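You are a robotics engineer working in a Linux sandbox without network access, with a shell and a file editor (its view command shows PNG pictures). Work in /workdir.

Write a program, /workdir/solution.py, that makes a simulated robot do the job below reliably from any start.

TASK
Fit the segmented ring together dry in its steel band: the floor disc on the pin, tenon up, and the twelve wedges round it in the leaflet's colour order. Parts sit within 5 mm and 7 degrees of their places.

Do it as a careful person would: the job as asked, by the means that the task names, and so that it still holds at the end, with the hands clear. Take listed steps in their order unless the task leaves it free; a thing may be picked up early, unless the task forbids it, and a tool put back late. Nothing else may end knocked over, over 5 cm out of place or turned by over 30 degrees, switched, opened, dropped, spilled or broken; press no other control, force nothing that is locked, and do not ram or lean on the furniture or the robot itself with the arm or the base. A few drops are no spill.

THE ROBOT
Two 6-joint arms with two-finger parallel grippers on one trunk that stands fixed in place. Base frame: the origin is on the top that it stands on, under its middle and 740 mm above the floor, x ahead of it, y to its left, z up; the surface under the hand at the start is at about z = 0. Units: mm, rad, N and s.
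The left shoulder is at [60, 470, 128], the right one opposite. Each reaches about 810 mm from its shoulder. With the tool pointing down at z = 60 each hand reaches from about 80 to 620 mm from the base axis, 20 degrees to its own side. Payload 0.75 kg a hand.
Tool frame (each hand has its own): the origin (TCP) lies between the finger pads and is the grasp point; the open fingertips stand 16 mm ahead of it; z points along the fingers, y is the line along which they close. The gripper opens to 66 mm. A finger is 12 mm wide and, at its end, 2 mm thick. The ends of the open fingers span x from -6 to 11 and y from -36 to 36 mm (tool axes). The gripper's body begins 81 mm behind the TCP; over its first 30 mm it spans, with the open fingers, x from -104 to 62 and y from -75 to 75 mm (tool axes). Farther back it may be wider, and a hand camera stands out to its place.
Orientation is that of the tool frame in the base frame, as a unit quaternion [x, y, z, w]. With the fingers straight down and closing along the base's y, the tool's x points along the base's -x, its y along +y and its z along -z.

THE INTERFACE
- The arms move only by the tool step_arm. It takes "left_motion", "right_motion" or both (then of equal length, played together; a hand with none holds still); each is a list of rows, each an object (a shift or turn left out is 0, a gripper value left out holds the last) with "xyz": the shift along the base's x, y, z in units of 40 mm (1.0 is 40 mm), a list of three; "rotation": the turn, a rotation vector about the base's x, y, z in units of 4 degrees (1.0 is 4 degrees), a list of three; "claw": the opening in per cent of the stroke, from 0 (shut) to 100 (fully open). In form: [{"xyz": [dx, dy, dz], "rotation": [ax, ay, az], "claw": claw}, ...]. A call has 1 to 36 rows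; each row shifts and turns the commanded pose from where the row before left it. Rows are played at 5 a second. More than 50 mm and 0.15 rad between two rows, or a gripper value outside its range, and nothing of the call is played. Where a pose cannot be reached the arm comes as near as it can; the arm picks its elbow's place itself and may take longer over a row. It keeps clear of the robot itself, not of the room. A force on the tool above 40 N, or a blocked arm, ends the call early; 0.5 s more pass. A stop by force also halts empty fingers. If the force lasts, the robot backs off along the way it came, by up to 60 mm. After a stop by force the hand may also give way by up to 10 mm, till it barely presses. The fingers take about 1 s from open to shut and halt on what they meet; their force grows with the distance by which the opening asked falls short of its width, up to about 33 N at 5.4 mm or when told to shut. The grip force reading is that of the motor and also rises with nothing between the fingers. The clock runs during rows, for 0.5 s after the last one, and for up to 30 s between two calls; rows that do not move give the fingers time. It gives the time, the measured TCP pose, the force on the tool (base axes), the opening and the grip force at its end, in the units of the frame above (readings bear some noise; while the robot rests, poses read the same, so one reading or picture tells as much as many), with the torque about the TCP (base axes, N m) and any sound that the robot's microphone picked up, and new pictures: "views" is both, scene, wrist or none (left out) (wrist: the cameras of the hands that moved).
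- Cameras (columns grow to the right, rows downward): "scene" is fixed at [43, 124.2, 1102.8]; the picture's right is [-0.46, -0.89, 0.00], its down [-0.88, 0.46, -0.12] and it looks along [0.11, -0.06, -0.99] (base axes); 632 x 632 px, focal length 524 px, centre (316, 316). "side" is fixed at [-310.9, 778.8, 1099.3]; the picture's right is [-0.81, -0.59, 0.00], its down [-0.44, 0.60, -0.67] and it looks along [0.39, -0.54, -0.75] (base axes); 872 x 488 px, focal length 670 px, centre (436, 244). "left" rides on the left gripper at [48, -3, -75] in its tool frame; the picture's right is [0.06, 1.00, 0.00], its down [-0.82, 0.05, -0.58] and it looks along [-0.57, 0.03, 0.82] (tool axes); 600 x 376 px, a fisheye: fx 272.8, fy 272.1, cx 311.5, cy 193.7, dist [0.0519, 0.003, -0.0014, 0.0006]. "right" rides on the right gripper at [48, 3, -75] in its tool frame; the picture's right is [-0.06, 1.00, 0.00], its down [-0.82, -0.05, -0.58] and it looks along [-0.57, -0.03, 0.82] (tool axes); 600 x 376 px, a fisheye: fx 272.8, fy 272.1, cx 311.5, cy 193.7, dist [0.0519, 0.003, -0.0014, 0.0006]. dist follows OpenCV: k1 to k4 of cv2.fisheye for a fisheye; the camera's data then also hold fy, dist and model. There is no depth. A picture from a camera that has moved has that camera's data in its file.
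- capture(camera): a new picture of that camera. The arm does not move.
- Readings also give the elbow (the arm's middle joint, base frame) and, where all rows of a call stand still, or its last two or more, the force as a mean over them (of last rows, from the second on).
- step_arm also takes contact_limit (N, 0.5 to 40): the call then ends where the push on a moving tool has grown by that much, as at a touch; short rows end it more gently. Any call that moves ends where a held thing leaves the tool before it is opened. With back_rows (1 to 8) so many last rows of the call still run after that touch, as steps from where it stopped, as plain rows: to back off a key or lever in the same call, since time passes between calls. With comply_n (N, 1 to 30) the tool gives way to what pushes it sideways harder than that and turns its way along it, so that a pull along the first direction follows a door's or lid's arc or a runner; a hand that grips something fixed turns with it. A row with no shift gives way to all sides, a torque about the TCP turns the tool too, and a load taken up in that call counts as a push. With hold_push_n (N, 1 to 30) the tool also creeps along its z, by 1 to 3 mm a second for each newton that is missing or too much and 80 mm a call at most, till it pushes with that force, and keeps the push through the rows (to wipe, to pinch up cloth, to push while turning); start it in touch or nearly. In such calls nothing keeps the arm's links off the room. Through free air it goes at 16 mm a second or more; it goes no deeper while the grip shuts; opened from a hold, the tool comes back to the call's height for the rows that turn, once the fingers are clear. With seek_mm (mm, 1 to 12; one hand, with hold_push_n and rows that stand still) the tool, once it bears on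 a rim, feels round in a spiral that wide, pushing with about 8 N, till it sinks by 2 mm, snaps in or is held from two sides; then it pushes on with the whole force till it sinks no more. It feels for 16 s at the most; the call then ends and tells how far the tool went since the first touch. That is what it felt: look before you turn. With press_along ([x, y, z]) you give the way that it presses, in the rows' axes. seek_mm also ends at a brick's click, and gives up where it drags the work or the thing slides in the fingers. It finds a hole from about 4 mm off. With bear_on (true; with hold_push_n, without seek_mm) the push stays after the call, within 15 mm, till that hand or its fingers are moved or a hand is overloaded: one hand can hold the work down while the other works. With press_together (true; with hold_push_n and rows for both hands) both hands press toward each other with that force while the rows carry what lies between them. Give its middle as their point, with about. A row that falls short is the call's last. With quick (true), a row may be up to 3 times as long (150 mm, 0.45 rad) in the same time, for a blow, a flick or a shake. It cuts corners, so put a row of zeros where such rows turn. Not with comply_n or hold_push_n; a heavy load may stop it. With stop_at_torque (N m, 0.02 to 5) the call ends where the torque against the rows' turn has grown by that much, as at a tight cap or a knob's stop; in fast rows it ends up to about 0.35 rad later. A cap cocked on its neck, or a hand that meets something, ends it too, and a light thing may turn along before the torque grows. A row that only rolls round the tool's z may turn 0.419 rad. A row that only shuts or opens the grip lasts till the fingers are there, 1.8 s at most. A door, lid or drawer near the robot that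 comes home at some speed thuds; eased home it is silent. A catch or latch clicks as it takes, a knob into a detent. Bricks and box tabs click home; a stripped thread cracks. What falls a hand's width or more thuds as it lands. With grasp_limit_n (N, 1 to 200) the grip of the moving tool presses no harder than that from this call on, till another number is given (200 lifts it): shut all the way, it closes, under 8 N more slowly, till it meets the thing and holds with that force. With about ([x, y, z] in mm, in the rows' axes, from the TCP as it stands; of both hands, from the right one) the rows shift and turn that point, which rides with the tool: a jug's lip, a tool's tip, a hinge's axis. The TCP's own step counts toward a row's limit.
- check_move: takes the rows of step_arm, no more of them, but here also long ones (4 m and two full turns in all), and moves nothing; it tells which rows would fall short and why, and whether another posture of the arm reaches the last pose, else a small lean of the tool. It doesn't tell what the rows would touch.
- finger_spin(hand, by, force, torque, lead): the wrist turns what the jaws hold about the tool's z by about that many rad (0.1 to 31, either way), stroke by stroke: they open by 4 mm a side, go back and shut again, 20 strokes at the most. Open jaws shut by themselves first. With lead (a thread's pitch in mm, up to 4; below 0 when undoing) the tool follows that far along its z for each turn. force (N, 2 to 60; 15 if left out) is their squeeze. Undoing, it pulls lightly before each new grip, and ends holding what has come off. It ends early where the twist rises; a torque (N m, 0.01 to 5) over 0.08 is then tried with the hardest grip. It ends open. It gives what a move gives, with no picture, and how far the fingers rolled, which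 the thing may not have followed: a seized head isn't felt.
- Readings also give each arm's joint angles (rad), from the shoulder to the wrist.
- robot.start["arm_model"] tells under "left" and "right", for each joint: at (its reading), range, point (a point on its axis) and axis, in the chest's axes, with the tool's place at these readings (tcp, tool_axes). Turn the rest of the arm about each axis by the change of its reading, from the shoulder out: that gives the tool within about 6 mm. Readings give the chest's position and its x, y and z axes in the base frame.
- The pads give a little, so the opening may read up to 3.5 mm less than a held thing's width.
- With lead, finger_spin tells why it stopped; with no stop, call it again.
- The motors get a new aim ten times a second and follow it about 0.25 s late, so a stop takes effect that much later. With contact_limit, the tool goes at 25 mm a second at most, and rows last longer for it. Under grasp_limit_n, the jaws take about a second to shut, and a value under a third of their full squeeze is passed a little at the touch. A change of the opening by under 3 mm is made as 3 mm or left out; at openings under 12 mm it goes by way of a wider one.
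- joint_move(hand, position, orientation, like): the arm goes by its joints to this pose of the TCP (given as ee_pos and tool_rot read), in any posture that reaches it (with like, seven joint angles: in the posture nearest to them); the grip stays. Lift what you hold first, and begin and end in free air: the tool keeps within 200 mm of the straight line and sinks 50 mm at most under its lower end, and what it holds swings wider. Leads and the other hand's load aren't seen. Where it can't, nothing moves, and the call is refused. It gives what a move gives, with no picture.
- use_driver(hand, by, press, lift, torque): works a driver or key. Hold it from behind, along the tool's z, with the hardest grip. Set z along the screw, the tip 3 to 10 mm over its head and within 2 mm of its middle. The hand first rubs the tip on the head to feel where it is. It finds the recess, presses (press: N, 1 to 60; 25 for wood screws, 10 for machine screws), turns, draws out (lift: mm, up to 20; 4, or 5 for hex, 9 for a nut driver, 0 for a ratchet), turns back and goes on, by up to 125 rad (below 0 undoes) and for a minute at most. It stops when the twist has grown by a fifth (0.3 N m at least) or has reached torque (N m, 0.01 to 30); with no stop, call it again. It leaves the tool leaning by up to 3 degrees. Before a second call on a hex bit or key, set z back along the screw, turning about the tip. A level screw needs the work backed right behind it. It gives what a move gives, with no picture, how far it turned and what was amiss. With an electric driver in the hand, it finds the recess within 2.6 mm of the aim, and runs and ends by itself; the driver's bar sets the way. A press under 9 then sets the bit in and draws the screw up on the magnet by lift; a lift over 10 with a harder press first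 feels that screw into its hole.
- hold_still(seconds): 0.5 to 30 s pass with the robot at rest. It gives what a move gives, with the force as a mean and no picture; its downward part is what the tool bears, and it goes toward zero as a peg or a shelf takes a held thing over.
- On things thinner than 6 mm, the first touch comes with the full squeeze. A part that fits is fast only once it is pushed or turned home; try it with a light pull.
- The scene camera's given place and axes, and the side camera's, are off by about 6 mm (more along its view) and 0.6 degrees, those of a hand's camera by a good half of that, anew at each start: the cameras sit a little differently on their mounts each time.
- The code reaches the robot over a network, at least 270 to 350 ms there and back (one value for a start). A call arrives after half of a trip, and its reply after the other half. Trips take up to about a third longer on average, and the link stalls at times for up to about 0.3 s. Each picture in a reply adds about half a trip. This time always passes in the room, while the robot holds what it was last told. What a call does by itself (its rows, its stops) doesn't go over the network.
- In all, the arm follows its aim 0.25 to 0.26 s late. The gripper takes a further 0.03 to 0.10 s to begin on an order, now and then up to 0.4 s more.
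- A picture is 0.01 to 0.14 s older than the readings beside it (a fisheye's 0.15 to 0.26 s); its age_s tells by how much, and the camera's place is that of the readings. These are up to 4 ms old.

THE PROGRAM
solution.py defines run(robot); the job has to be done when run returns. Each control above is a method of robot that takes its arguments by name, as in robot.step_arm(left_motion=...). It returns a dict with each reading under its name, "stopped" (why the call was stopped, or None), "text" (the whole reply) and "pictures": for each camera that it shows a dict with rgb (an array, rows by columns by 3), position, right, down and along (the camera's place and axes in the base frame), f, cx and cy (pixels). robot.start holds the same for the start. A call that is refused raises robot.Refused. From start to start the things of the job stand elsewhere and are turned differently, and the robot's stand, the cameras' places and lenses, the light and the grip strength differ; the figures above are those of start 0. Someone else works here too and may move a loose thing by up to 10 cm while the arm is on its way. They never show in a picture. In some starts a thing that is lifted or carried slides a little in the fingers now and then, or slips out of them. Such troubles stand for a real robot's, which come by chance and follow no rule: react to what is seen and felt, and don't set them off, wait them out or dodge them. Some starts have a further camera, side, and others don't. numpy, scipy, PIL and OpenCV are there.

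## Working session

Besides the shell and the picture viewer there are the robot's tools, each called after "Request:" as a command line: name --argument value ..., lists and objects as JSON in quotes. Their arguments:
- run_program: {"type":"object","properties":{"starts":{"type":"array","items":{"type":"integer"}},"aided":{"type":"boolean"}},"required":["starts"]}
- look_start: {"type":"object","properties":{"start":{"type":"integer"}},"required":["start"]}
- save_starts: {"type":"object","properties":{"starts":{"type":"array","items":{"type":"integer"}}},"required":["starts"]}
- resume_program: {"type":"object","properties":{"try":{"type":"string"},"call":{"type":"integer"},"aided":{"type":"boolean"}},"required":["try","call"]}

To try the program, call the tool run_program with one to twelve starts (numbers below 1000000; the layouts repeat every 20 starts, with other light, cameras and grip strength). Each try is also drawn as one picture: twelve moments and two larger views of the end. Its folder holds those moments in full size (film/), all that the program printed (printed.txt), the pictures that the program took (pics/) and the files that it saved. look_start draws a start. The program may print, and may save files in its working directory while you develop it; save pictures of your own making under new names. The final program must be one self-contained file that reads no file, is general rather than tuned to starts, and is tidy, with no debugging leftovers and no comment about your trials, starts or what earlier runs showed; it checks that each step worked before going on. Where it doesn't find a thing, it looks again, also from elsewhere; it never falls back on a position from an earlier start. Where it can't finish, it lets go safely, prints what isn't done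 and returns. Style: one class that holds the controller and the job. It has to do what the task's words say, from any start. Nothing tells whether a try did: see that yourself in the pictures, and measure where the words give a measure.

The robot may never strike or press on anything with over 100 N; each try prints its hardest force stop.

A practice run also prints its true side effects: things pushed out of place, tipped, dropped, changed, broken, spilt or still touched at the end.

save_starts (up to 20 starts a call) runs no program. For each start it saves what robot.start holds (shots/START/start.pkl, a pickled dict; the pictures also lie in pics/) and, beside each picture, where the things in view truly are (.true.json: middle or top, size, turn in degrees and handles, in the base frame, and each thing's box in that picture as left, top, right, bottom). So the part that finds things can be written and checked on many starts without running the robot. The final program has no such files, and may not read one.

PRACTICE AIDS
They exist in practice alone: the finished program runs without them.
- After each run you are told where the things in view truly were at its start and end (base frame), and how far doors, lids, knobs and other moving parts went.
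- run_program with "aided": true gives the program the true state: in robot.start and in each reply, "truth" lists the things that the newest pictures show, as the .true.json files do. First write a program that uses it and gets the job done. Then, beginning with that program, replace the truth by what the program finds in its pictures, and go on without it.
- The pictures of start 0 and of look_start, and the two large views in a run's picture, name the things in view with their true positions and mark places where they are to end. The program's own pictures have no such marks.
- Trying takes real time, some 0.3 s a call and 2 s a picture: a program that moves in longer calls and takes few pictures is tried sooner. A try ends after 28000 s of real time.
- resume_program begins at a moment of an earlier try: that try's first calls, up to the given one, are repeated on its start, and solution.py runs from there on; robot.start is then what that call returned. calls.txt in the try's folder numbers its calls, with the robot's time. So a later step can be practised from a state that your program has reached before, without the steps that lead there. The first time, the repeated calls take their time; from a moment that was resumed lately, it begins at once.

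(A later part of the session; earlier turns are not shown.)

Request:
run_program --starts '[51,43,61,63,64,65,66,67,68,69]'

```text
start 51: the program ran to its end; ended at 850 s after 319 calls; force stops 0; side effects: none; picture: runs/022_start51/film.png
truly, at the start (base frame, mm): walnut floor disc middle [353.0, 314.0, 12.0], turned 90.0 degrees; maple wedge middle [243.0, -154.0, 12.0], turned -171.0 degrees; padauk wedge middle [467.0, -329.0, 12.0], turned 171.0 degrees; walnut wedge middle [206.0, -355.0, 12.0], turned 10.0 degrees; maple wedge middle [265.0, -418.0, 12.0], turned -31.0 degrees; padauk wedge middle [121.0, -164.0, 12.0], turned -46.0 degrees; walnut wedge middle [296.0, -230.0, 12.0], turned -33.0 degrees; maple wedge middle [448.0, -195.0, 12.0], turned -155.0 degrees; maple wedge middle [152.0, -257.0, 12.0], turned 104.0 degrees; walnut wedge middle [146.0, 162.0, 12.0], turned 41.0 degrees; maple wedge middle [185.0, 301.0, 12.0], turned -82.0 degrees; maple wedge middle [154.0, -103.0, 12.0], turned 1.0 degrees; padauk wedge middle [337.0, 144.0, 12.0], turned 94.0 degrees; leaflet middle [597.0, -46.0, 133.0], turned -91.0 degrees; small plywood quarter middle [346.0, 500.0, 6.0], turned -90.0 degrees; small plywood quarter middle [241.0, 500.0, 6.0], turned -90.0 degrees
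truly, at the end (base frame, mm): walnut floor disc middle [308.0, -30.0, 30.0], turned 89.0 degrees; maple wedge middle [347.0, -102.0, 30.0], turned -150.0 degrees; padauk wedge middle [237.0, -70.0, 30.0], turned 119.0 degrees; walnut wedge middle [306.0, -112.0, 30.0], turned 179.0 degrees; maple wedge middle [226.0, -29.0, 30.0], turned 90.0 degrees; padauk wedge middle [378.0, -73.0, 30.0], turned 60.0 degrees; walnut wedge middle [237.0, 12.0, 30.0], turned 60.0 degrees; maple wedge middle [389.0, -32.0, 30.0], turned -90.0 degrees; maple wedge middle [266.0, -100.0, 30.0], turned 149.0 degrees; walnut wedge middle [380.0, 10.0, 30.0], turned -60.0 degrees; maple wedge middle [350.0, 41.0, 30.0], turned -30.0 degrees; maple wedge middle [267.0, 42.0, 30.0], turned 30.0 degrees; padauk wedge middle [309.0, 53.0, 30.0], turned 0.0 degrees; small plywood quarter middle [241.0, 500.0, 6.0], turned -90.0 degrees; small plywood quarter middle [346.0, 500.0, 6.0], turned -90.0 degrees; small plywood quarter middle [451.0, 490.0, 6.0], turned -90.0 degrees
The ring is fitted.
placed 13 drops 2 cpu 60

start 43: the program ran to its end; ended at 867 s after 311 calls; force stops 0; side effects: none; picture: runs/022_start43/film.png
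truly, at the start (base frame, mm): walnut floor disc middle [550.0, 354.0, 12.0], turned -108.0 degrees; maple wedge middle [105.0, 84.0, 12.0], turned 118.0 degrees; padauk wedge middle [331.0, -264.0, 12.0], turned -113.0 degrees; walnut wedge middle [442.0, -202.0, 12.0], turned -44.0 degrees; maple wedge middle [230.0, -72.0, 12.0], turned 15.0 degrees; padauk wedge middle [455.0, 53.0, 12.0], turned 84.0 degrees; walnut wedge middle [145.0, -129.0, 12.0], turned 41.0 degrees; maple wedge middle [418.0, -99.0, 12.0], turned 9.0 degrees; maple wedge middle [360.0, -196.0, 12.0], turned 18.0 degrees; walnut wedge middle [351.0, 242.0, 12.0], turned 0.0 degrees; maple wedge middle [239.0, 230.0, 12.0], turned -9.0 degrees; maple wedge middle [297.0, 422.0, 12.0], turned -7.0 degrees; padauk wedge middle [263.0, 304.0, 12.0], turned -158.0 degrees; leaflet middle [589.0, 5.0, 133.0], turned -89.0 degrees; small plywood quarter middle [451.0, 590.0, 6.0], turned -90.0 degrees; small plywood quarter middle [346.0, 600.0, 6.0], turned -90.0 degrees
truly, at the end (base frame, mm): walnut floor disc middle [308.0, 70.0, 30.0], turned 152.0 degrees; maple wedge middle [267.0, 141.0, 30.0], turned 30.0 degrees; padauk wedge middle [237.0, 30.0, 30.0], turned 120.0 degrees; walnut wedge middle [236.0, 112.0, 30.0], turned 60.0 degrees; maple wedge middle [226.0, 71.0, 30.0], turned 90.0 degrees; padauk wedge middle [308.0, 151.0, 30.0], turned 0.0 degrees; walnut wedge middle [307.0, -12.0, 30.0], turned 180.0 degrees; maple wedge middle [266.0, 0.0, 30.0], turned 150.0 degrees; maple wedge middle [348.0, -1.0, 30.0], turned -150.0 degrees; walnut wedge middle [380.0, 112.0, 30.0], turned 120.0 degrees; maple wedge middle [391.0, 71.0, 30.0], turned -90.0 degrees; maple wedge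 middle [349.0, 141.0, 30.0], turned -30.0 degrees; padauk wedge middle [380.0, 29.0, 30.0], turned -120.0 degrees; small plywood quarter middle [241.0, 600.0, 6.0], turned -90.0 degrees; small plywood quarter middle [346.0, 600.0, 6.0], turned -90.0 degrees; small plywood quarter middle [451.0, 590.0, 6.0], turned -90.0 degrees
The ring is fitted.
placed 13 drops 4 cpu 46

start 61: the program ran to its end; ended at 1097 s after 419 calls; force stops 0; side effects: none; picture: runs/022_start61/film.png
truly, at the start (base frame, mm): walnut floor disc middle [549.0, 133.0, 12.0], turned 60.0 degrees; maple wedge middle [323.0, -351.0, 12.0], turned -162.0 degrees; padauk wedge middle [235.0, -461.0, 12.0], turned 143.0 degrees; walnut wedge middle [181.0, -112.0, 12.0], turned -7.0 degrees; maple wedge middle [458.0, -410.0, 12.0], turned -111.0 degrees; padauk wedge middle [462.0, -317.0, 12.0], turned -98.0 degrees; walnut wedge middle [167.0, -213.0, 12.0], turned 96.0 degrees; maple wedge middle [357.0, -458.0, 12.0], turned 114.0 degrees; maple wedge middle [427.0, -488.0, 12.0], turned 47.0 degrees; walnut wedge middle [281.0, 198.0, 12.0], turned 122.0 degrees; maple wedge middle [359.0, 45.0, 12.0], turned -162.0 degrees; maple wedge middle [220.0, 124.0, 12.0], turned 165.0 degrees; padauk wedge middle [487.0, -32.0, 12.0], turned -173.0 degrees; small plywood quarter middle [291.0, 350.0, 6.0], turned -90.0 degrees; small plywood quarter middle [396.0, 350.0, 6.0], turned -90.0 degrees; leaflet middle [641.0, -235.0, 133.0], turned -87.0 degrees
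truly, at the end (base frame, mm): walnut floor disc middle [358.0, -180.0, 30.0], turned -70.0 degrees; maple wedge middle [440.0, -181.0, 30.0], turned -89.0 degrees; padauk wedge middle [288.0, -220.0, 30.0], turned 119.0 degrees; walnut wedge middle [357.0, -263.0, 30.0], turned 180.0 degrees; maple wedge middle [398.0, -252.0, 30.0], turned -150.0 degrees; padauk wedge middle [429.0, -222.0, 30.0], turned -120.0 degrees; walnut wedge middle [429.0, -138.0, 30.0], turned -60.0 degrees; maple wedge middle [317.0, -251.0, 30.0], turned 149.0 degrees; maple wedge middle [276.0, -179.0, 30.0], turned 90.0 degrees; walnut wedge middle [287.0, -138.0, 30.0], turned 60.0 degrees; maple wedge middle [317.0, -108.0, 30.0], turned -150.0 degrees; maple wedge middle [399.0, -109.0, 30.0], turned -30.0 degrees; padauk wedge middle [358.0, -97.0, 30.0], turned 0.0 degrees; small plywood quarter middle [291.0, 350.0, 6.0], turned -90.0 degrees; small plywood quarter middle [396.0, 350.0, 6.0], turned -90.0 degrees; small plywood quarter middle [501.0, 340.0, 6.0], turned -90.0 degrees
The ring is fitted.
placed 13 drops 4 cpu 121

start 63: the program ran to its end; ended at 826 s after 323 calls; force stops 0; side effects: none; picture: runs/022_start63/film.png
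truly, at the start (base frame, mm): walnut floor disc middle [550.0, 354.0, 12.0], turned -108.0 degrees; maple wedge middle [105.0, 84.0, 12.0], turned 118.0 degrees; padauk wedge middle [331.0, -264.0, 12.0], turned -113.0 degrees; walnut wedge middle [442.0, -202.0, 12.0], turned -44.0 degrees; maple wedge middle [230.0, -72.0, 12.0], turned 15.0 degrees; padauk wedge middle [455.0, 53.0, 12.0], turned 84.0 degrees; walnut wedge middle [145.0, -129.0, 12.0], turned 41.0 degrees; maple wedge middle [418.0, -99.0, 12.0], turned 9.0 degrees; maple wedge middle [360.0, -196.0, 12.0], turned 18.0 degrees; walnut wedge middle [351.0, 242.0, 12.0], turned 0.0 degrees; maple wedge middle [239.0, 230.0, 12.0], turned -9.0 degrees; maple wedge middle [297.0, 422.0, 12.0], turned -7.0 degrees; padauk wedge middle [263.0, 304.0, 12.0], turned -158.0 degrees; small plywood quarter middle [451.0, 590.0, 6.0], turned -90.0 degrees; leaflet middle [589.0, 5.0, 133.0], turned -89.0 degrees; small plywood quarter middle [346.0, 600.0, 6.0], turned -90.0 degrees
truly, at the end (base frame, mm): walnut floor disc middle [308.0, 70.0, 30.0], turned 127.0 degrees; maple wedge middle [268.0, 142.0, 30.0], turned 29.0 degrees; padauk wedge middle [236.0, 29.0, 30.0], turned 120.0 degrees; walnut wedge middle [237.0, 113.0, 30.0], turned 59.0 degrees; maple wedge middle [267.0, 0.0, 30.0], turned 150.0 degrees; padauk wedge middle [309.0, 153.0, 30.0], turned -1.0 degrees; walnut wedge middle [308.0, -13.0, 30.0], turned 180.0 degrees; maple wedge middle [226.0, 70.0, 30.0], turned 90.0 degrees; maple wedge middle [348.0, -2.0, 30.0], turned -150.0 degrees; walnut wedge middle [380.0, 111.0, 30.0], turned -60.0 degrees; maple wedge middle [391.0, 70.0, 30.0], turned -90.0 degrees; maple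 wedge middle [350.0, 141.0, 30.0], turned -30.0 degrees; padauk wedge middle [379.0, 29.0, 30.0], turned -120.0 degrees; small plywood quarter middle [241.0, 600.0, 6.0], turned -90.0 degrees; small plywood quarter middle [346.0, 600.0, 6.0], turned -90.0 degrees; t-nut board middle [288.0, -665.0, 9.0], turned -90.0 degrees
The ring is fitted.
placed 13 drops 4 cpu 43

start 64: the program ran to its end; ended at 855 s after 328 calls; force stops 0; side effects: none; picture: runs/022_start64/film.png
truly, at the start (base frame, mm): walnut floor disc middle [510.0, 340.0, 12.0], turned -53.0 degrees; maple wedge middle [370.0, -233.0, 12.0], turned -18.0 degrees; padauk wedge middle [239.0, -186.0, 12.0], turned -56.0 degrees; walnut wedge middle [273.0, -108.0, 12.0], turned -108.0 degrees; maple wedge middle [448.0, -87.0, 12.0], turned -157.0 degrees; padauk wedge middle [507.0, 45.0, 12.0], turned 95.0 degrees; walnut wedge middle [346.0, -100.0, 12.0], turned -30.0 degrees; maple wedge middle [439.0, -320.0, 12.0], turned -94.0 degrees; maple wedge middle [273.0, -255.0, 12.0], turned -15.0 degrees; walnut wedge middle [97.0, 244.0, 12.0], turned -115.0 degrees; maple wedge middle [232.0, 236.0, 12.0], turned 9.0 degrees; maple wedge middle [163.0, 20.0, 12.0], turned 64.0 degrees; padauk wedge middle [308.0, 261.0, 12.0], turned -14.0 degrees; small plywood quarter middle [291.0, 600.0, 6.0], turned -90.0 degrees; leaflet middle [651.0, 3.0, 133.0], turned -90.0 degrees; small plywood quarter middle [396.0, 600.0, 6.0], turned -90.0 degrees
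truly, at the end (base frame, mm): walnut floor disc middle [358.0, 70.0, 30.0], turned -130.0 degrees; maple wedge middle [276.0, 71.0, 30.0], turned 90.0 degrees; padauk wedge middle [287.0, 30.0, 30.0], turned 120.0 degrees; walnut wedge middle [287.0, 112.0, 30.0], turned 60.0 degrees; maple wedge middle [441.0, 71.0, 30.0], turned -89.0 degrees; padauk wedge middle [357.0, 153.0, 30.0], turned 0.0 degrees; walnut wedge middle [356.0, -13.0, 30.0], turned 180.0 degrees; maple wedge middle [316.0, 0.0, 30.0], turned 150.0 degrees; maple wedge middle [398.0, -2.0, 30.0], turned -150.0 degrees; walnut wedge middle [428.0, 111.0, 30.0], turned -59.0 degrees; maple wedge middle [399.0, 142.0, 30.0], turned -30.0 degrees; maple wedge middle [317.0, 142.0, 30.0], turned 30.0 degrees; padauk wedge middle [429.0, 28.0, 30.0], turned -120.0 degrees; small plywood quarter middle [291.0, 600.0, 6.0], turned -90.0 degrees; small plywood quarter middle [396.0, 600.0, 6.0], turned -90.0 degrees; t-nut board middle [338.0, -665.0, 9.0], turned -90.0 degrees
The ring is fitted.
placed 13 drops 4 cpu 51

start 65: the program ran to its end; ended at 1547 s after 620 calls; force stops 4, the hardest at 43 N; side effects: none; picture: runs/022_start65/film.png
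truly, at the start (base frame, mm): walnut floor disc middle [378.0, 338.0, 12.0], turned 167.0 degrees; maple wedge middle [154.0, 93.0, 12.0], turned -158.0 degrees; padauk wedge middle [277.0, -158.0, 12.0], turned 146.0 degrees; walnut wedge middle [425.0, -198.0, 12.0], turned 109.0 degrees; maple wedge middle [258.0, -310.0, 12.0], turned -27.0 degrees; padauk wedge middle [139.0, -281.0, 12.0], turned -136.0 degrees; walnut wedge middle [143.0, -26.0, 12.0], turned 62.0 degrees; maple wedge middle [458.0, -103.0, 12.0], turned 96.0 degrees; maple wedge middle [304.0, -228.0, 12.0], turned -3.0 degrees; walnut wedge middle [345.0, 185.0, 12.0], turned 46.0 degrees; maple wedge middle [178.0, 348.0, 12.0], turned 106.0 degrees; maple wedge middle [27.0, 107.0, 12.0], turned 157.0 degrees; padauk wedge middle [251.0, 326.0, 12.0], turned 44.0 degrees; small plywood quarter middle [346.0, 550.0, 6.0], turned -90.0 degrees; small plywood quarter middle [451.0, 540.0, 6.0], turned -90.0 degrees; leaflet middle [593.0, -40.0, 133.0], turned -90.0 degrees
truly, at the end (base frame, mm): walnut floor disc middle [308.0, 20.0, 30.0], turned 160.0 degrees; maple wedge middle [352.0, 90.0, 30.0], turned -32.0 degrees; padauk wedge middle [236.0, -21.0, 30.0], turned 120.0 degrees; walnut wedge middle [307.0, -63.0, 30.0], turned 179.0 degrees; maple wedge middle [348.0, -53.0, 30.0], turned -151.0 degrees; padauk wedge middle [378.0, -23.0, 30.0], turned -121.0 degrees; walnut wedge middle [381.0, 59.0, 30.0], turned -62.0 degrees; maple wedge middle [266.0, -51.0, 30.0], turned 150.0 degrees; maple wedge middle [225.0, 19.0, 30.0], turned 90.0 degrees; walnut wedge middle [238.0, 60.0, 30.0], turned 60.0 degrees; maple wedge middle [391.0, 18.0, 30.0], turned -92.0 degrees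; maple wedge middle [268.0, 92.0, 30.0], turned 29.0 degrees; padauk wedge middle [312.0, 103.0, 30.0], turned -2.0 degrees; small plywood quarter middle [346.0, 550.0, 6.0], turned -90.0 degrees; small plywood quarter middle [241.0, 550.0, 6.0], turned -90.0 degrees; small plywood quarter middle [451.0, 540.0, 6.0], turned -90.0 degrees
Setback: cannot make out the padauk part in the fingers
Setback: cannot make out the padauk part in the fingers
Setback: the maple part does not go home
Setback: the maple part does not go home
Setback: the maple part does not go home
Setback: the left arm stopped: stopped in row 7 (left hand): the force on the tool passed its limit at 43 N (the readings are from after the stop); the commanded pose is now the measured one
Setback: the left arm stopped: stopped in row 7 (left hand): the force on the tool passed its limit at 41 N (the readings are from after the stop); the commanded pose is now the measured one
Setback: the left arm stopped: stopped in row 7 (left hand): the force on the tool passed its limit at 40 N (the readings are from after the stop); the commanded pose is now the measured one
Setback: the left arm stopped: stopped in row 7 (left hand): the force on the tool passed its limit at 41 N (the readings are from after the stop); the commanded pose is now the measured one
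Setback: cannot make out the maple part in the fingers
The ring is fitted.
placed 13 drops 4 cpu 146

start 66: the program ran to its end; ended at 771 s after 302 calls; force stops 0; side effects: none; picture: runs/022_start66/film.png
truly, at the start (base frame, mm): walnut floor disc middle [479.0, 390.0, 12.0], turned -175.0 degrees; maple wedge middle [306.0, 245.0, 12.0], turned 107.0 degrees; padauk wedge middle [191.0, -169.0, 12.0], turned 103.0 degrees; walnut wedge middle [216.0, -270.0, 12.0], turned 14.0 degrees; maple wedge middle [439.0, -32.0, 12.0], turned -108.0 degrees; padauk wedge middle [174.0, -39.0, 12.0], turned 165.0 degrees; walnut wedge middle [402.0, -209.0, 12.0], turned -3.0 degrees; maple wedge middle [406.0, -286.0, 12.0], turned 147.0 degrees; maple wedge middle [351.0, -92.0, 12.0], turned 85.0 degrees; walnut wedge middle [398.0, 241.0, 12.0], turned -102.0 degrees; maple wedge middle [201.0, 195.0, 12.0], turned 35.0 degrees; maple wedge middle [125.0, 296.0, 12.0], turned 103.0 degrees; padauk wedge middle [340.0, 323.0, 12.0], turned 144.0 degrees; leaflet middle [585.0, 18.0, 133.0], turned -91.0 degrees
truly, at the end (base frame, mm): walnut floor disc middle [308.0, 70.0, 30.0], turned 27.0 degrees; maple wedge middle [349.0, 142.0, 30.0], turned -30.0 degrees; padauk wedge middle [236.0, 30.0, 30.0], turned 119.0 degrees; walnut wedge middle [306.0, -12.0, 30.0], turned 180.0 degrees; maple wedge middle [347.0, -2.0, 30.0], turned -150.0 degrees; padauk wedge middle [308.0, 152.0, 30.0], turned 0.0 degrees; walnut wedge middle [237.0, 112.0, 30.0], turned 60.0 degrees; maple wedge middle [265.0, 0.0, 30.0], turned 149.0 degrees; maple wedge middle [225.0, 71.0, 30.0], turned 90.0 degrees; walnut wedge middle [379.0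, 112.0, 30.0], turned -60.0 degrees; maple wedge middle [390.0, 71.0, 30.0], turned -90.0 degrees; maple wedge middle [268.0, 141.0, 30.0], turned 30.0 degrees; padauk wedge middle [378.0, 27.0, 30.0], turned -120.0 degrees; small plywood quarter middle [241.0, 600.0, 6.0], turned -90.0 degrees; small plywood quarter middle [346.0, 600.0, 6.0], turned -90.0 degrees; t-nut board middle [288.0, -665.0, 9.0], turned -90.0 degrees
The ring is fitted.
placed 13 drops 3 cpu 41

start 67: the program ran to its end; ended at 1334 s after 524 calls; force stops 1, the hardest at 41 N; side effects: none; picture: runs/022_start67/film.png
truly, at the start (base frame, mm): walnut floor disc middle [494.0, 297.0, 12.0], turned -22.0 degrees; maple wedge middle [137.0, -46.0, 12.0], turned -174.0 degrees; padauk wedge middle [122.0, -172.0, 12.0], turned 147.0 degrees; walnut wedge middle [501.0, -100.0, 12.0], turned -147.0 degrees; maple wedge middle [399.0, -225.0, 12.0], turned -180.0 degrees; padauk wedge middle [473.0, -232.0, 12.0], turned -32.0 degrees; walnut wedge middle [324.0, -206.0, 12.0], turned 2.0 degrees; maple wedge middle [301.0, -341.0, 12.0], turned -27.0 degrees; maple wedge middle [420.0, -377.0, 12.0], turned 128.0 degrees; walnut wedge middle [370.0, 142.0, 12.0], turned 87.0 degrees; maple wedge middle [351.0, 281.0, 12.0], turned 174.0 degrees; maple wedge middle [491.0, 119.0, 12.0], turned 11.0 degrees; padauk wedge middle [298.0, 123.0, 12.0], turned -118.0 degrees; leaflet middle [643.0, -113.0, 133.0], turned -90.0 degrees; small plywood quarter middle [291.0, 500.0, 6.0], turned -90.0 degrees; small plywood quarter middle [396.0, 500.0, 6.0], turned -90.0 degrees
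truly, at the end (base frame, mm): walnut floor disc middle [358.0, -30.0, 30.0], turned 101.0 degrees; maple wedge middle [318.0, 42.0, 30.0], turned 30.0 degrees; padauk wedge middle [286.0, -70.0, 30.0], turned 119.0 degrees; walnut wedge middle [430.0, 11.0, 30.0], turned -60.0 degrees; maple wedge middle [276.0, -28.0, 30.0], turned 90.0 degrees; padauk wedge middle [429.0, -71.0, 30.0], turned -121.0 degrees; walnut wedge middle [287.0, 13.0, 30.0], turned 60.0 degrees; maple wedge middle [316.0, -100.0, 30.0], turned 149.0 degrees; maple wedge middle [440.0, -30.0, 30.0], turned -91.0 degrees; walnut wedge middle [356.0, -113.0, 30.0], turned 179.0 degrees; maple wedge middle [397.0, -103.0, 30.0], turned 29.0 degrees; maple wedge middle [400.0, 41.0, 30.0], turned -30.0 degrees; padauk wedge middle [358.0, 53.0, 30.0], turned 0.0 degrees; small plywood quarter middle [291.0, 500.0, 6.0], turned -90.0 degrees; small plywood quarter middle [396.0, 500.0, 6.0], turned -90.0 degrees; small plywood quarter middle [501.0, 490.0, 6.0], turned -90.0 degrees
Setback: the rows must be a list of 1 to 36 entries
Setback: the jig does not show in the hand's picture
Setback: the maple part does not go home
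Setback: the left arm stopped: stopped in row 6 (left hand): the force on the tool passed its limit at 41 N (the readings are from after the stop); the commanded pose is now the measured one
The ring is fitted.
placed 13 drops 4 cpu 111

start 68: the program ran to its end; ended at 848 s after 322 calls; force stops 0; side effects: none; picture: runs/022_start68/film.png
truly, at the start (base frame, mm): walnut floor disc middle [275.0, 274.0, 12.0], turned -110.0 degrees; maple wedge middle [99.0, -196.0, 12.0], turned -27.0 degrees; padauk wedge middle [202.0, -107.0, 12.0], turned 177.0 degrees; walnut wedge middle [195.0, -245.0, 12.0], turned 27.0 degrees; maple wedge middle [434.0, 8.0, 12.0], turned -169.0 degrees; padauk wedge middle [309.0, -162.0, 12.0], turned 35.0 degrees; walnut wedge middle [395.0, -129.0, 12.0], turned 30.0 degrees; maple wedge middle [408.0, -259.0, 12.0], turned 126.0 degrees; maple wedge middle [411.0, -60.0, 12.0], turned -18.0 degrees; walnut wedge middle [126.0, 188.0, 12.0], turned 61.0 degrees; maple wedge middle [188.0, 413.0, 12.0], turned -104.0 degrees; maple wedge middle [414.0, 352.0, 12.0], turned 62.0 degrees; padauk wedge middle [554.0, 322.0, 12.0], turned -95.0 degrees; leaflet middle [588.0, 5.0, 133.0], turned -89.0 degrees
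truly, at the end (base frame, mm): walnut floor disc middle [308.0, 70.0, 30.0], turned 63.0 degrees; maple wedge middle [225.0, 71.0, 30.0], turned 90.0 degrees; padauk wedge middle [379.0, 29.0, 30.0], turned -120.0 degrees; walnut wedge middle [307.0, -13.0, 30.0], turned 179.0 degrees; maple wedge middle [348.0, 142.0, 30.0], turned -30.0 degrees; padauk wedge middle [237.0, 31.0, 30.0], turned 120.0 degrees; walnut wedge middle [237.0, 112.0, 30.0], turned 60.0 degrees; maple wedge middle [266.0, 0.0, 30.0], turned 150.0 degrees; maple wedge middle [267.0, 142.0, 30.0], turned 30.0 degrees; walnut wedge middle [379.0, 113.0, 30.0], turned -60.0 degrees; maple wedge middle [349.0, -2.0, 30.0], turned -150.0 degrees; maple wedge middle [390.0, 70.0, 30.0], turned -90.0 degrees; padauk wedge middle [308.0, 153.0, 30.0], turned 0.0 degrees; small plywood quarter middle [241.0, 600.0, 6.0], turned -90.0 degrees; small plywood quarter middle [346.0, 600.0, 6.0], turned -90.0 degrees; t-nut board middle [288.0, -665.0, 9.0], turned -90.0 degrees
The ring is fitted.
placed 13 drops 4 cpu 40

start 69: the program ran to its end; ended at 812 s after 313 calls; force stops 0; side effects: none; picture: runs/022_start69/film.png
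truly, at the start (base frame, mm): walnut floor disc middle [485.0, 238.0, 12.0], turned 108.0 degrees; maple wedge middle [182.0, -59.0, 12.0], turned -115.0 degrees; padauk wedge middle [314.0, -182.0, 12.0], turned 10.0 degrees; walnut wedge middle [379.0, -317.0, 12.0], turned 78.0 degrees; maple wedge middle [202.0, -164.0, 12.0], turned -144.0 degrees; padauk wedge middle [277.0, -328.0, 12.0], turned -90.0 degrees; walnut wedge middle [401.0, -225.0, 12.0], turned 2.0 degrees; maple wedge middle [485.0, -202.0, 12.0], turned -37.0 degrees; maple wedge middle [604.0, -345.0, 12.0], turned -111.0 degrees; walnut wedge middle [289.0, 133.0, 12.0], turned 120.0 degrees; maple wedge middle [330.0, 277.0, 12.0], turned 47.0 degrees; maple wedge middle [417.0, 109.0, 12.0], turned -37.0 degrees; padauk wedge middle [182.0, 214.0, 12.0], turned -51.0 degrees; leaflet middle [641.0, -81.0, 133.0], turned -92.0 degrees; small plywood quarter middle [396.0, 500.0, 6.0], turned -90.0 degrees; small plywood quarter middle [291.0, 500.0, 6.0], turned -90.0 degrees
truly, at the end (base frame, mm): walnut floor disc middle [358.0, -30.0, 30.0], turned 44.0 degrees; maple wedge middle [399.0, -101.0, 30.0], turned -150.0 degrees; padauk wedge middle [286.0, -70.0, 30.0], turned 119.0 degrees; walnut wedge middle [288.0, 13.0, 30.0], turned 60.0 degrees; maple wedge middle [276.0, -29.0, 30.0], turned 90.0 degrees; padauk wedge middle [429.0, -70.0, 30.0], turned -120.0 degrees; walnut wedge middle [356.0, -112.0, 30.0], turned 179.0 degrees; maple wedge middle [315.0, -100.0, 30.0], turned 149.0 degrees; maple wedge middle [441.0, -29.0, 30.0], turned -90.0 degrees; walnut wedge middle [429.0, 11.0, 30.0], turned -60.0 degrees; maple wedge middle [400.0, 41.0, 30.0], turned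 -30.0 degrees; maple wedge middle [318.0, 42.0, 30.0], turned 30.0 degrees; padauk wedge middle [359.0, 52.0, 30.0], turned 0.0 degrees; small plywood quarter middle [291.0, 500.0, 6.0], turned -90.0 degrees; small plywood quarter middle [396.0, 500.0, 6.0], turned -90.0 degrees; small plywood quarter middle [501.0, 490.0, 6.0], turned -90.0 degrees
The ring is fitted.
placed 13 drops 3 cpu 67
```

```bash
cd /workdir && grep -n "PLAN\|TROUBLE\|SEAT\|INSPECT\|askew\|survey" runs/022_start65/debug.txt | cut -d: -f2- | cut -c1-150 | sed 's/stopped in row/row/; s/the force on the tool passed its limit/F/' | awk '$1>0' | head -150 | tail -130
```

```text
33 survey [('d', 369.0, 333.0, 0.92), ('w', 338.0, 179.0, 0.81), ('p', 242.0, 321.0, 0.81), ('p', 137.0, -292.0, 0.8), ('w', 137.0, -35.0, 0.8), ('w',
33 PLAN disc disc left 1 0 () [369.1 335.2  29. ] [299.8  13.8  46.8]
43 TROUBLE the left arm stopped: test drop
45 PLAN disc disc left 1 8 () [369.3 323.8  29.1] [304.3  17.4  46.3]
55 TROUBLE the left arm stopped: test drop
57  askew 0.55 69 0.9 [316.4  79.3  37.5] 6
57 PLAN disc disc left 1 -8 () [316.5  76.5  54.5] [302.3  12.9  47. ]
59  askew 0.7 88 0.88 [316.1  79.6  37.4] 6
70 SEAT disc 81 0.92 [  0.1  -0.   -0.   -0.    0.1 179.1]
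70 PLAN 0 0 left -1 -8 () [168.5 341.9  29.2] [384.3  13.6  47. ]
80 TROUBLE the left arm stopped: test drop
82  askew 0.58 45 0.78 [336.2  85.   51.5] 80
82 PLAN 0 None left 1 -24 (0,) [335.4  83.   68.6] False
84  askew 0.83 98 0.89 [335.4  89.   32.6] 17
84 PLAN 0 0 left -1 0 () [339.7  92.5  48.9] [384.3  12.1  46.8]
85  askew 0.71 81 0.88 [334.6  88.2  34.1] 18
96 SEAT 0 51 0.95 [0.3 1.4 0.  0.  0.  1.2]
96 PLAN 1 1 left -1 0 () [138.5 -32.6  29. ] [374.2  53.3  46.8]
110 SEAT 1 28 0.62 [-1.2  1.7  0.  -0.  -0.   1.2]
110 PLAN 2 2 left -1 0 () [ 19.4 100.9  28.8] [344.9  84.   46.8]
120 TROUBLE the left arm stopped: test drop
122  askew 0.49 35 0.65 [288.9  85.6  63.5] 89
122  askew 0.33 19 0.05 [302.7  70.4  59.4] 19
124  askew 0.53 17 0.11 [284.3  90.3  42.8] 81
124  askew 0.35 16 0.0 [301.7  88.4  64.4] 68
125  askew 0.71 31 0.34 [284.9  82.8  46.2] 74
125  askew 0.36 21 0.07 [300.7  86.3  63. ] 28
126  askew 0.13 0 0.0 [311.3 102.8  29.8] 0
126 PLAN 2 2 left 1 0 () [150.1  86.6  29. ] [340.5  86.5  46.8]
140 SEAT 2 44 0.94 [-0.2  0.6  0.1  0.  -0.   1. ]
140 PLAN 3 3 left -1 0 () [244.  322.5  29. ] [304.1  95.9  46.8]
152 TROUBLE cannot make out the padauk part in the fingers
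159 PLAN 3 3 left 1 0 () [237.1 178.6  28. ] [299.1  95.8  46.8]
169 TROUBLE cannot make out the padauk part in the fingers
177 PLAN 3 3 left 1 8 () [230.6 177.6  27.7] [297.6  95.8  46.3]
191 SEAT 3 41 0.95 [-0.9  0.3 -0.   0.  -0.   0.9]
191 PLAN 4 4 right 1 16 () [ 297.  -236.3   27.9] [256.   81.8  45.7]
217 TROUBLE the maple part does not go home
225 PLAN 4 4 left -1 0 () [161.6 101.   28.9] [262.9  85.8  46.8]
251 TROUBLE the maple part does not go home
259 PLAN 4 4 left 1 0 () [215.9 159.2  28.8] [258.6  83.3  46.8]
282 TROUBLE the maple part does not go home
290 PLAN 4 4 left -1 8 () [222.1 162.9  27.9] [264.2  86.6  46.3]
304 TROUBLE the left arm stopped: row 7 (left hand): F at 43 N (the readings are from after the stop);
312 PLAN 4 4 left 1 8 () [216.6 158.9  28.2] [257.3  82.5  46.3]
330 TROUBLE the left arm stopped: row 7 (left hand): F at 41 N (the readings are from after the stop);
338 PLAN 4 4 left 1 -8 () [218.4 159.5  28.1] [259.9  84.   47. ]
356 TROUBLE the left arm stopped: row 7 (left hand): F at 40 N (the readings are from after the stop);
364 PLAN 4 4 left -1 -8 () [221.6 161.5  28.9] [261.5  85.   47. ]
382 TROUBLE the left arm stopped: row 7 (left hand): F at 41 N (the readings are from after the stop);
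393 survey [('w', 425.0, 194.0, 0.81), ('p', 137.0, -292.0, 0.8), ('p', 273.0, -166.0, 0.79), ('w', 422.0, -203.0, 0.79), ('m', 454.0, -108.0, 0.75), 
393 PLAN 4 4 left -1 0 () [272.7  76.3  46.8] [262.9  85.8  46.8]
395  askew 0.69 54 0.9 [271.  75.  38.] 26
395 PLAN 4 None right 1 -24 () [264.6  78.1  53.7] [141.9  58.9  29.1]
400  askew 0.78 88 0.9 [271.   75.2  37.8] 26
400 PLAN 4 None left 1 0 (1,) [266.7  81.3  53.3] False
404  askew 0.69 76 0.9 [270.5  75.1  37.6] 26
413 TROUBLE cannot make out the maple part in the fingers
420 PLAN 4 4 left 1 0 () [306.  182.5  28.6] [258.6  83.3  46.8]
436 SEAT 4 49 0.98 [-1.6  1.7  0.1  0.  -0.   0.8]
436 PLAN 5 5 left 1 0 () [423.6 191.7  29. ] [229.7  52.1  46.8]
451 SEAT 5 39 0.84 [ 0.2  0.3  0.1  0.  -0.  -0.1]
451 PLAN 6 6 left 1 0 () [217.7 160.3  29. ] [220.3  10.7  46.8]
465 SEAT 6 52 0.97 [-0.4  0.8  0.  -0.  -0.   0.5]
465 PLAN 7 7 right -1 0 () [ 271.2 -165.1   29. ] [230.4 -25.6  46.8]
484 SEAT 7 57 0.98 [ 0.1  1.7 -0.1  0.   0.   0.3]
484 PLAN 8 8 right -1 0 () [ 454.3 -105.    29. ] [259.8 -56.3  46.8]
499 SEAT 8 51 0.96 [-0.2 -0.8  0.1 -0.  -0.   0.2]
499 PLAN 9 9 right -1 0 () [ 421.6 -200.8   29. ] [300.5 -68.2  46.8]
513 SEAT 9 55 0.96 [ 0.8 -0.  -0.1  0.   0.   0.1]
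513 PLAN 10 10 right 1 0 () [ 253.4 -318.2   29. ] [346.1 -55.5  46.8]
527 SEAT 10 42 0.75 [ 0.6 -1.3  0.1  0.   0.  -0.3]
527 PLAN 11 11 right 1 0 () [ 139.2 -290.    29. ] [374.9 -24.3  46.8]
542 SEAT 11 55 0.98 [-1.1 -3.5  0.1  0.  -0.  -2. ]
549 INSPECT [ 0.  -2.2 -3.1  1.1  0.  -0.9 -0.6 -0.9 -0.9 -1.9 -2.   0.5 -1.8] 11 1.0
559 SEAT 11 46 0.79 [-0.4 -1.4 -0.  -0.   0.  -1.5]
566 PLAN 7 7 right 1 0 () [231.9 -29.3  46.6] [232.9 -29.9  46.8]
581 SEAT 7 43 0.87 [ 0.6 -0.7 -0.1  0.   0.  -1.2]
588 INSPECT [-0.2 -2.4 -3.   1.1  0.3 -3.8 -4.3 -0.8 -0.6 -1.4 -1.8  0.5 -1.8] 5 0.867179483282692
590  askew 0.48 59 0.71 [233.2  58.8  28.9] 0
599 SEAT 5 48 0.93 [-1.7  0.9  0.1 -0.  -0.  -0.1]
604 INSPECT [-0.5 -2.3 -3.1  1.1  0.5 -4.2  0.9  0.7  0.3 -0.8 -1.  -2.  -1.8] 4 0.8631468782182388
613 SEAT 4 51 0.93 [ 0.3 -0.7  0.1 -0.  -0.  -0.7]
618 INSPECT [-0.4 -1.8 -2.6  1.1  0.  -0.6  1.2  1.   0.3 -0.7 -1.  -2.  -1.3] 1 0.5274451033969836
```

```bash
cd /workdir && python3 ins.py runs/022_start65 120 122 125 126 140 152 191 202 205 && grep -n "^19[1-9] \|^20[0-9] \|^21[0-7] " runs/022_start65/debug.txt | cut -d: -f2- | grep -v "held\|review" | cut -c1-130
```

```text
191  jig 262 0.73 [ 0.1  0.1  0.3 -0.  -0.   0. ]
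191 SEAT 3 41 0.95 [-0.9  0.3 -0.   0.  -0.   0.9]
191 PLAN 4 4 right 1 16 () [ 297.  -236.3   27.9] [256.   81.8  45.7]
195  locate maple 0.72 58 1.0 [ 301.8 -234.2   11. ]
195 seen maple [ 301.8 -234.2   11. ] 2.6 1 45.8 0.13583942077108974
196  near 24 58 1.0 [-0.6  0.4  0.1 -0.2  0.1  0.2]
197  near 0 58 1.0 [-0.2 -1.  -1.   0.1  0.2  0.2]
200 gripped 28.7
202  jig 277 0.84 [-0.5 -0.2 -0.2  0.1  0.1 -0. ]
203  jig 244 0.78 [-0.2 -0.4  0.3 -0.1  0.   0.1]
203 miss 61.0 [-1.5 -1.1 -0.5  0.5 -0.1 -0.1] [3.4, 12.4, 0.8]
204  jig 206 0.76 [-0.4 -0.7  0.3 -0.1  0.  -0.1]
204 miss 43.0 [ 8.1  0.4 17.  -0.7 -1.1  1.1] [0.7, 7.9, 6.3]
206  jig 278 0.84 [-0.1 -0.   0.1  0.1  0.1  0. ]
207  jig 233 0.77 [-0.1 -0.3  0.1 -0.1 -0.   0. ]
207 miss 61.0 [ 0.2  0.2 -1.2  0.3  0.1  0.3] [0.9, 0.1, 5.5]
208  jig 200 0.8 [ 0.1 -0.6  0.2 -0.1 -0.  -0. ]
208 miss 43.0 [ 9.8  1.4 16.4 -0.7 -1.2  0.9] [-0.7, 7.7, 7.3]
210  jig 283 0.83 [-0.1 -0.5  0.3 -0.1 -0.  -0.1]
211  jig 265 0.79 [-0.1 -0.1 -0.1 -0.1  0.   0.1]
211 miss 61.0 [-3.5 -3.2 -0.4  0.1  0.4 -0.3] [1.9, 2.0, 7.1]
212  jig 263 0.81 [-0.3 -0.3  0.1 -0.1  0.1  0.1]
212 miss 61.0 [-2.4 -0.3 -0.6  0.2  0.4 -0.1] [3.9, 10.4, 2.1]
213  jig 227 0.83 [-0.1 -0.2  0.2 -0.1 -0.   0. ]
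213 miss 43.0 [ 9.   1.  16.6 -1.2 -1.2  1. ] [-0.3, 6.2, 8.6]
215  jig 303 0.85 [ 0.1  0.1  0.1 -0.  -0.   0.1]
216  jig 272 0.81 [ 0.  -0.3 -0.  -0.1  0.   0. ]
216 miss 61.0 [-1.6 -0.2 -0.9  0.   0.3  0.2] [0.7, 1.7, 7.3]
217  jig 221 0.83 [-0.  -0.4  0.  -0.  -0.  -0. ]
217 miss 43.0 [ 9.6  0.2 16.5 -1.  -1.4  0.9] [0.3, 11.8, 10.6]
217 TROUBLE the maple part does not go home
```

View /workdir/tmp/a.png

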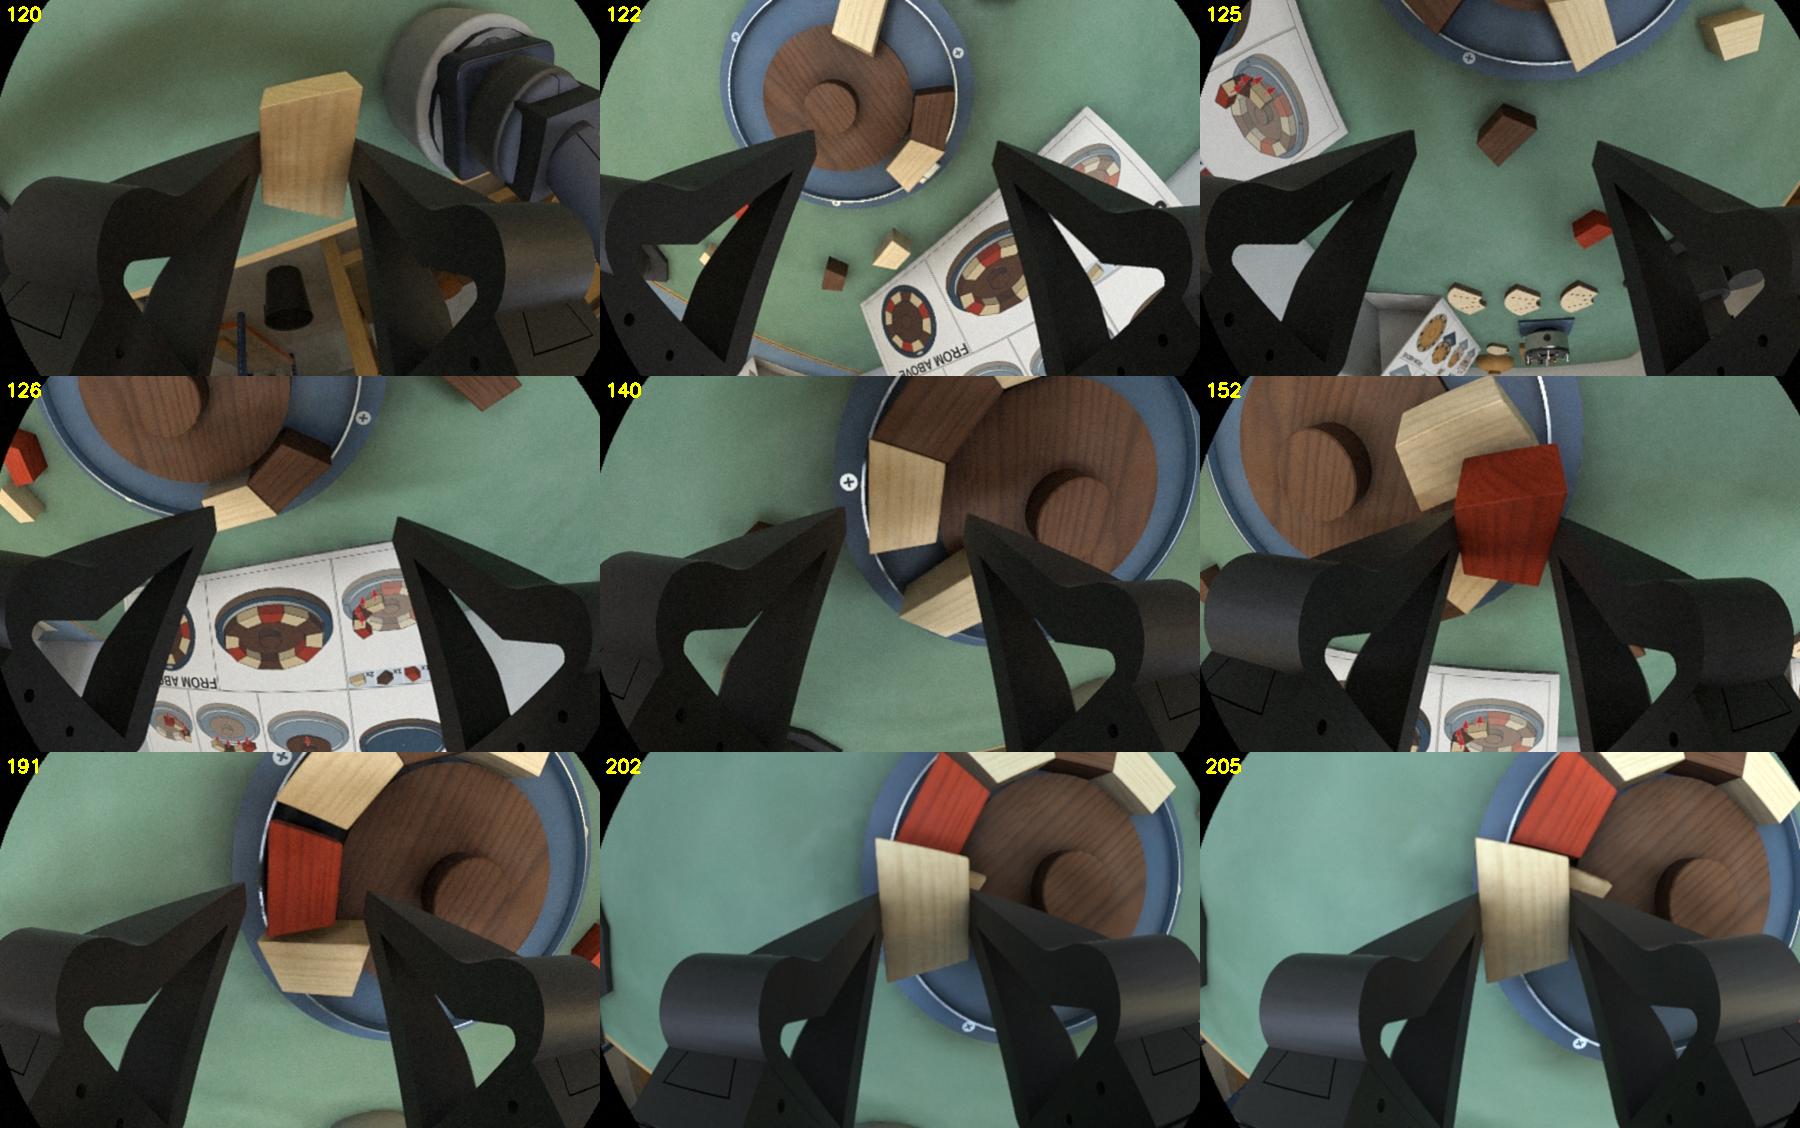

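```bash
cd /workdir && grep -n "PLAN\|TROUBLE\|INSPECT\|askew\|survey" runs/022_start67/debug.txt | cut -d: -f2- | cut -c1-110 | sed 's/stopped in row/row/; s/the force on the tool passed its limit/F/' | sed -n 1,75p; echo; grep -n "PLAN\|TROUBLE\|INSPECT\|askew\|survey" runs/022_start61/debug.txt | cut -d: -f2- | cut -c1-110 | grep -v "^[0-9]* PLAN \([0-9]*\) \1 "
```

```text
32 survey [('d', 507.0, 315.0, 0.91), ('w', 381.0, 159.0, 0.81), ('p', 479.0, -215.0, 0.8), ('w', 508.0, -85.0
32 PLAN disc disc left 1 8 () [507.4 319.5  28.5] [362.5 -11.4  46.3]
40 TROUBLE the rows must be a list of 1 to 36 entries
46 PLAN disc disc left 1 -8 () [241.  259.3  28.8] [366.4 -14.2  47. ]
55 TROUBLE the left arm stopped: test drop
57  askew 0.0 0 0.0 [355.   23.8  29.8] 0
59  askew 0.7 134 0.87 [287.2 147.1  33.6] 20
59 PLAN disc disc left 1 -16 () [282.4 149.8  49.9] [365.7 -12.8  47.1]
61  askew 0.7 95 0.86 [287.  146.5  33.7] 20
79 PLAN 0 0 right -1 8 () [ 421.3 -356.4   28.5] [447.9 -18.1  46.3]
95 PLAN 1 1 left -1 -8 () [381.4 160.2  29.2] [437.8  26.2  47. ]
107 TROUBLE the left arm stopped: test drop
110  askew 0.42 1 0.0 [417.4  21.3  29.9] 0
112  askew 0.54 35 0.46 [383.9  46.3  66.7] 23
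112  askew 0.42 3 0.0 [416.8  38.5  29.8] 0
113  askew 0.43 17 0.23 [399.   55.5  40.6] 62
113  askew 0.28 16 0.17 [407.7  43.5  65.6] 89
115  askew 0.36 0 0.0 [416.8  51.5  29.8] 0
115 PLAN 1 1 right 1 -32 () [505.4 -87.1  28.7] [439.2  23.8  46.5]
131 TROUBLE the jig does not show in the hand's picture
140 PLAN 1 1 left -1 -16 () [239.2 100.   29. ] [437.   27.5  47.1]
156 PLAN 2 2 left 1 0 () [498.8 134.9  29. ] [405.4  58.5  46.8]
184 TROUBLE the maple part does not go home
194 PLAN 2 2 left -1 0 () [429.  128.   28.7] [409.8  56.   46.8]
240 PLAN 3 3 left 1 0 () [309.2 142.8  29. ] [364.2  68.6  46.8]
262 TROUBLE the left arm stopped: row 6 (left hand): F at 41 N
269 PLAN 3 3 left -1 0 () [361.7 161.5  28.5] [369.2  68.6  46.8]
285 PLAN 4 4 left 1 0 () [366.  298.4  29. ] [323.4  56.7  46.8]
295 TROUBLE the left arm stopped: test drop
297  askew 0.68 51 0.88 [355.8 152.3  16.2] 89
297 PLAN 4 4 left 1 0 () [147.1 -27.4  29. ] [323.4  56.7  46.8]
312 PLAN 5 5 right -1 0 () [ 333.  -188.8   29. ] [296.6  30.4  46.8]
328 PLAN 6 6 right -1 0 () [ 402.6 -209.1   29. ] [284.  -10.2  46.8]
344 PLAN 7 7 right 1 0 () [ 130.6 -153.8   29. ] [295.8 -55.9  46.8]
358 PLAN 8 8 right -1 0 () [ 307.4 -324.6   29. ] [322.2 -82.8  46.8]
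376 survey [('p', 479.0, -215.0, 0.8), ('w', 394.0, 122.0, 0.71), ('m', 358.0, 152.0, 0.64)]
376 PLAN 9 9 right -1 -32 () [390.5 119.1  28.5] [369.  -95.4  46.5]
378 PLAN 9 None left -1 0 (1,) [389.9 124.5  29.1] False
382 PLAN 9 None left -1 -8 (1,) [391.2 123.5  27.5] False
395 PLAN 9 None left 1 0 () [434.4 141.9  28.7] [182.2  18.8  29. ]
409 PLAN 9 9 right 1 0 () [182.5  20.   28.5] [367.8 -95.4  46.8]
413  askew 0.85 67 0.75 [174.2  20.9  30.6] 82
413 PLAN 9 None right 1 24 (0,) [168.8  16.2  45.4] False
416 PLAN 9 9 right -1 0 () [177.6  21.9  27.3] [362.8 -95.4  46.8]
429 PLAN 10 10 right 1 -32 () [356.7 148.1  28.7] [403.1 -86.6  46.5]
431  askew 0.8 91 0.9 [353.4 155.7  14.7] 90
431 PLAN 10 None left -1 -32 (1,) [349.9 156.9  31.3] False
435  askew 0.79 96 0.9 [355.6 154.9  14.5] 89
446 PLAN 10 10 right 1 -32 () [359.  156.1  28.7] [403.1 -86.6  46.5]
462 PLAN 11 11 right 1 0 () [ 476.5 -214.    29. ] [437.9 -52.9  46.8]
480 INSPECT [-0.2 -1.7 -1.  -1.9 -2.  -0.7 -1.4 -1.3 -1.9 -1.1 -1.7 -2.7 -1.4] 11 1.0
492 PLAN 0 0 right -1 16 () [448.5 -21.2  45.7] [447.9 -19.5  45.7]
509 INSPECT [-0.  -0.5 -0.3 -1.9 -1.8 -0.9 -1.4 -1.4 -1.9 -1.2 -1.7 -2.8 -3.3] 11 0.668437760282573
521 INSPECT [-0.1 -0.4 -0.2 -1.9 -0.1 -0.9 -1.3 -1.4 -1.9 -1.1 -1.9 -2.8 -0.4] 10 0.5790229070193912

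30 survey [('d', 536.0, 130.0, 0.9), ('p', 452.0, -319.0, 0.79), ('p', 476.0, -34.0, 0.78), ('w', 157.0, -216.
30 PLAN disc None left 1 16 () [533.3 134.5  27.9] [205.4  -0.   27.9]
46 PLAN disc disc right 1 0 () [203.3   0.7  29.6] [ 347.4 -180.5   46.8]
58 TROUBLE the right arm stopped: test drop
60 PLAN disc disc right 1 8 () [217.4 -21.9  28.6] [ 347.4 -179.    46.3]
70 TROUBLE the right arm stopped: test drop
72 PLAN disc disc right 1 -8 () [ 332.5 -160.6   50. ] [ 347.4 -182.1   47. ]
94 TROUBLE the right arm stopped: test drop
96  askew 0.79 79 0.9 [437.1 -16.3  14.8] 90
153 TROUBLE the right arm stopped: test drop
155  askew 0.51 59 0.68 [ 367.7 -144.    39.4] 3
155  askew 0.22 28 0.2 [ 363.7 -126.3   66.8] 75
157  askew 0.38 35 0.59 [ 363.3 -141.7   50.4] 73
157  askew 0.34 17 0.07 [ 359.6 -124.5   46.6] 90
158  askew 0.44 32 0.37 [ 363.  -138.2   53.4] 87
158  askew 0.3 27 0.24 [ 369.8 -127.6   65.9] 69
159  askew 0.16 0 0.0 [ 361.9 -114.5   29.8] 0
172 PLAN 4 None left 1 -32 (1,) [433.8 -14.6  31.4] False
176  askew 0.87 84 0.83 [436.1 -14.8  12.5] 90
194 PLAN 4 None left -1 16 () [466.   53.6  27.7] [294.6   0.   27.9]
232  askew 0.83 55 0.6 [261.6 197.2  27.3] 81
232  askew 0.83 64 0.71 [261.2 197.7  28.9] 80
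232 PLAN 5 None left -1 -24 (0,) [258.3 198.1  45.9] False
234  askew 0.87 75 0.66 [255.9 193.2  20.7] 81
234  askew 0.87 75 0.66 [255.9 193.2  20.7] 81
254 survey [('w', 171.0, -115.0, 0.76)]
255 survey [('w', 171.0, -115.0, 0.76), ('p', 226.0, -464.0, 0.81), ('m', 418.0, -491.0, 0.76), ('m', 447.0, -
328 survey []
329 survey []
331 survey []
333 survey []
335 survey []
337 survey []
341 survey []
343 survey [('p', 372.0, -147.0, 0.42)]
345 survey [('p', 372.0, -147.0, 0.42)]
347 survey [('p', 372.0, -147.0, 0.42)]
349 PLAN 11 None right -1 0 (1,) [ 369.9 -146.1   54.4] False
350  askew 0.52 46 0.59 [ 351.3 -123.8   63.3] 86
350  askew 0.51 40 0.46 [ 348.7 -125.8   51.7] 65
352 PLAN 11 None right 1 8 (1,) [ 369.4 -153.3   52.8] False
385 INSPECT [-0.4 -0.5 -1.2  0.4 -0.  -0.7 -1.2 -1.4 -1.3 -0.3 -0.5 -1.3 -0.1] 5 1.0
416 INSPECT [-0.2 -0.8  0.3  0.  -0.4 -0.9 -1.2 -1.2 -1.2 -0.1 -0.3 -1.3 -0.6] 7 0.3439159804508635
```

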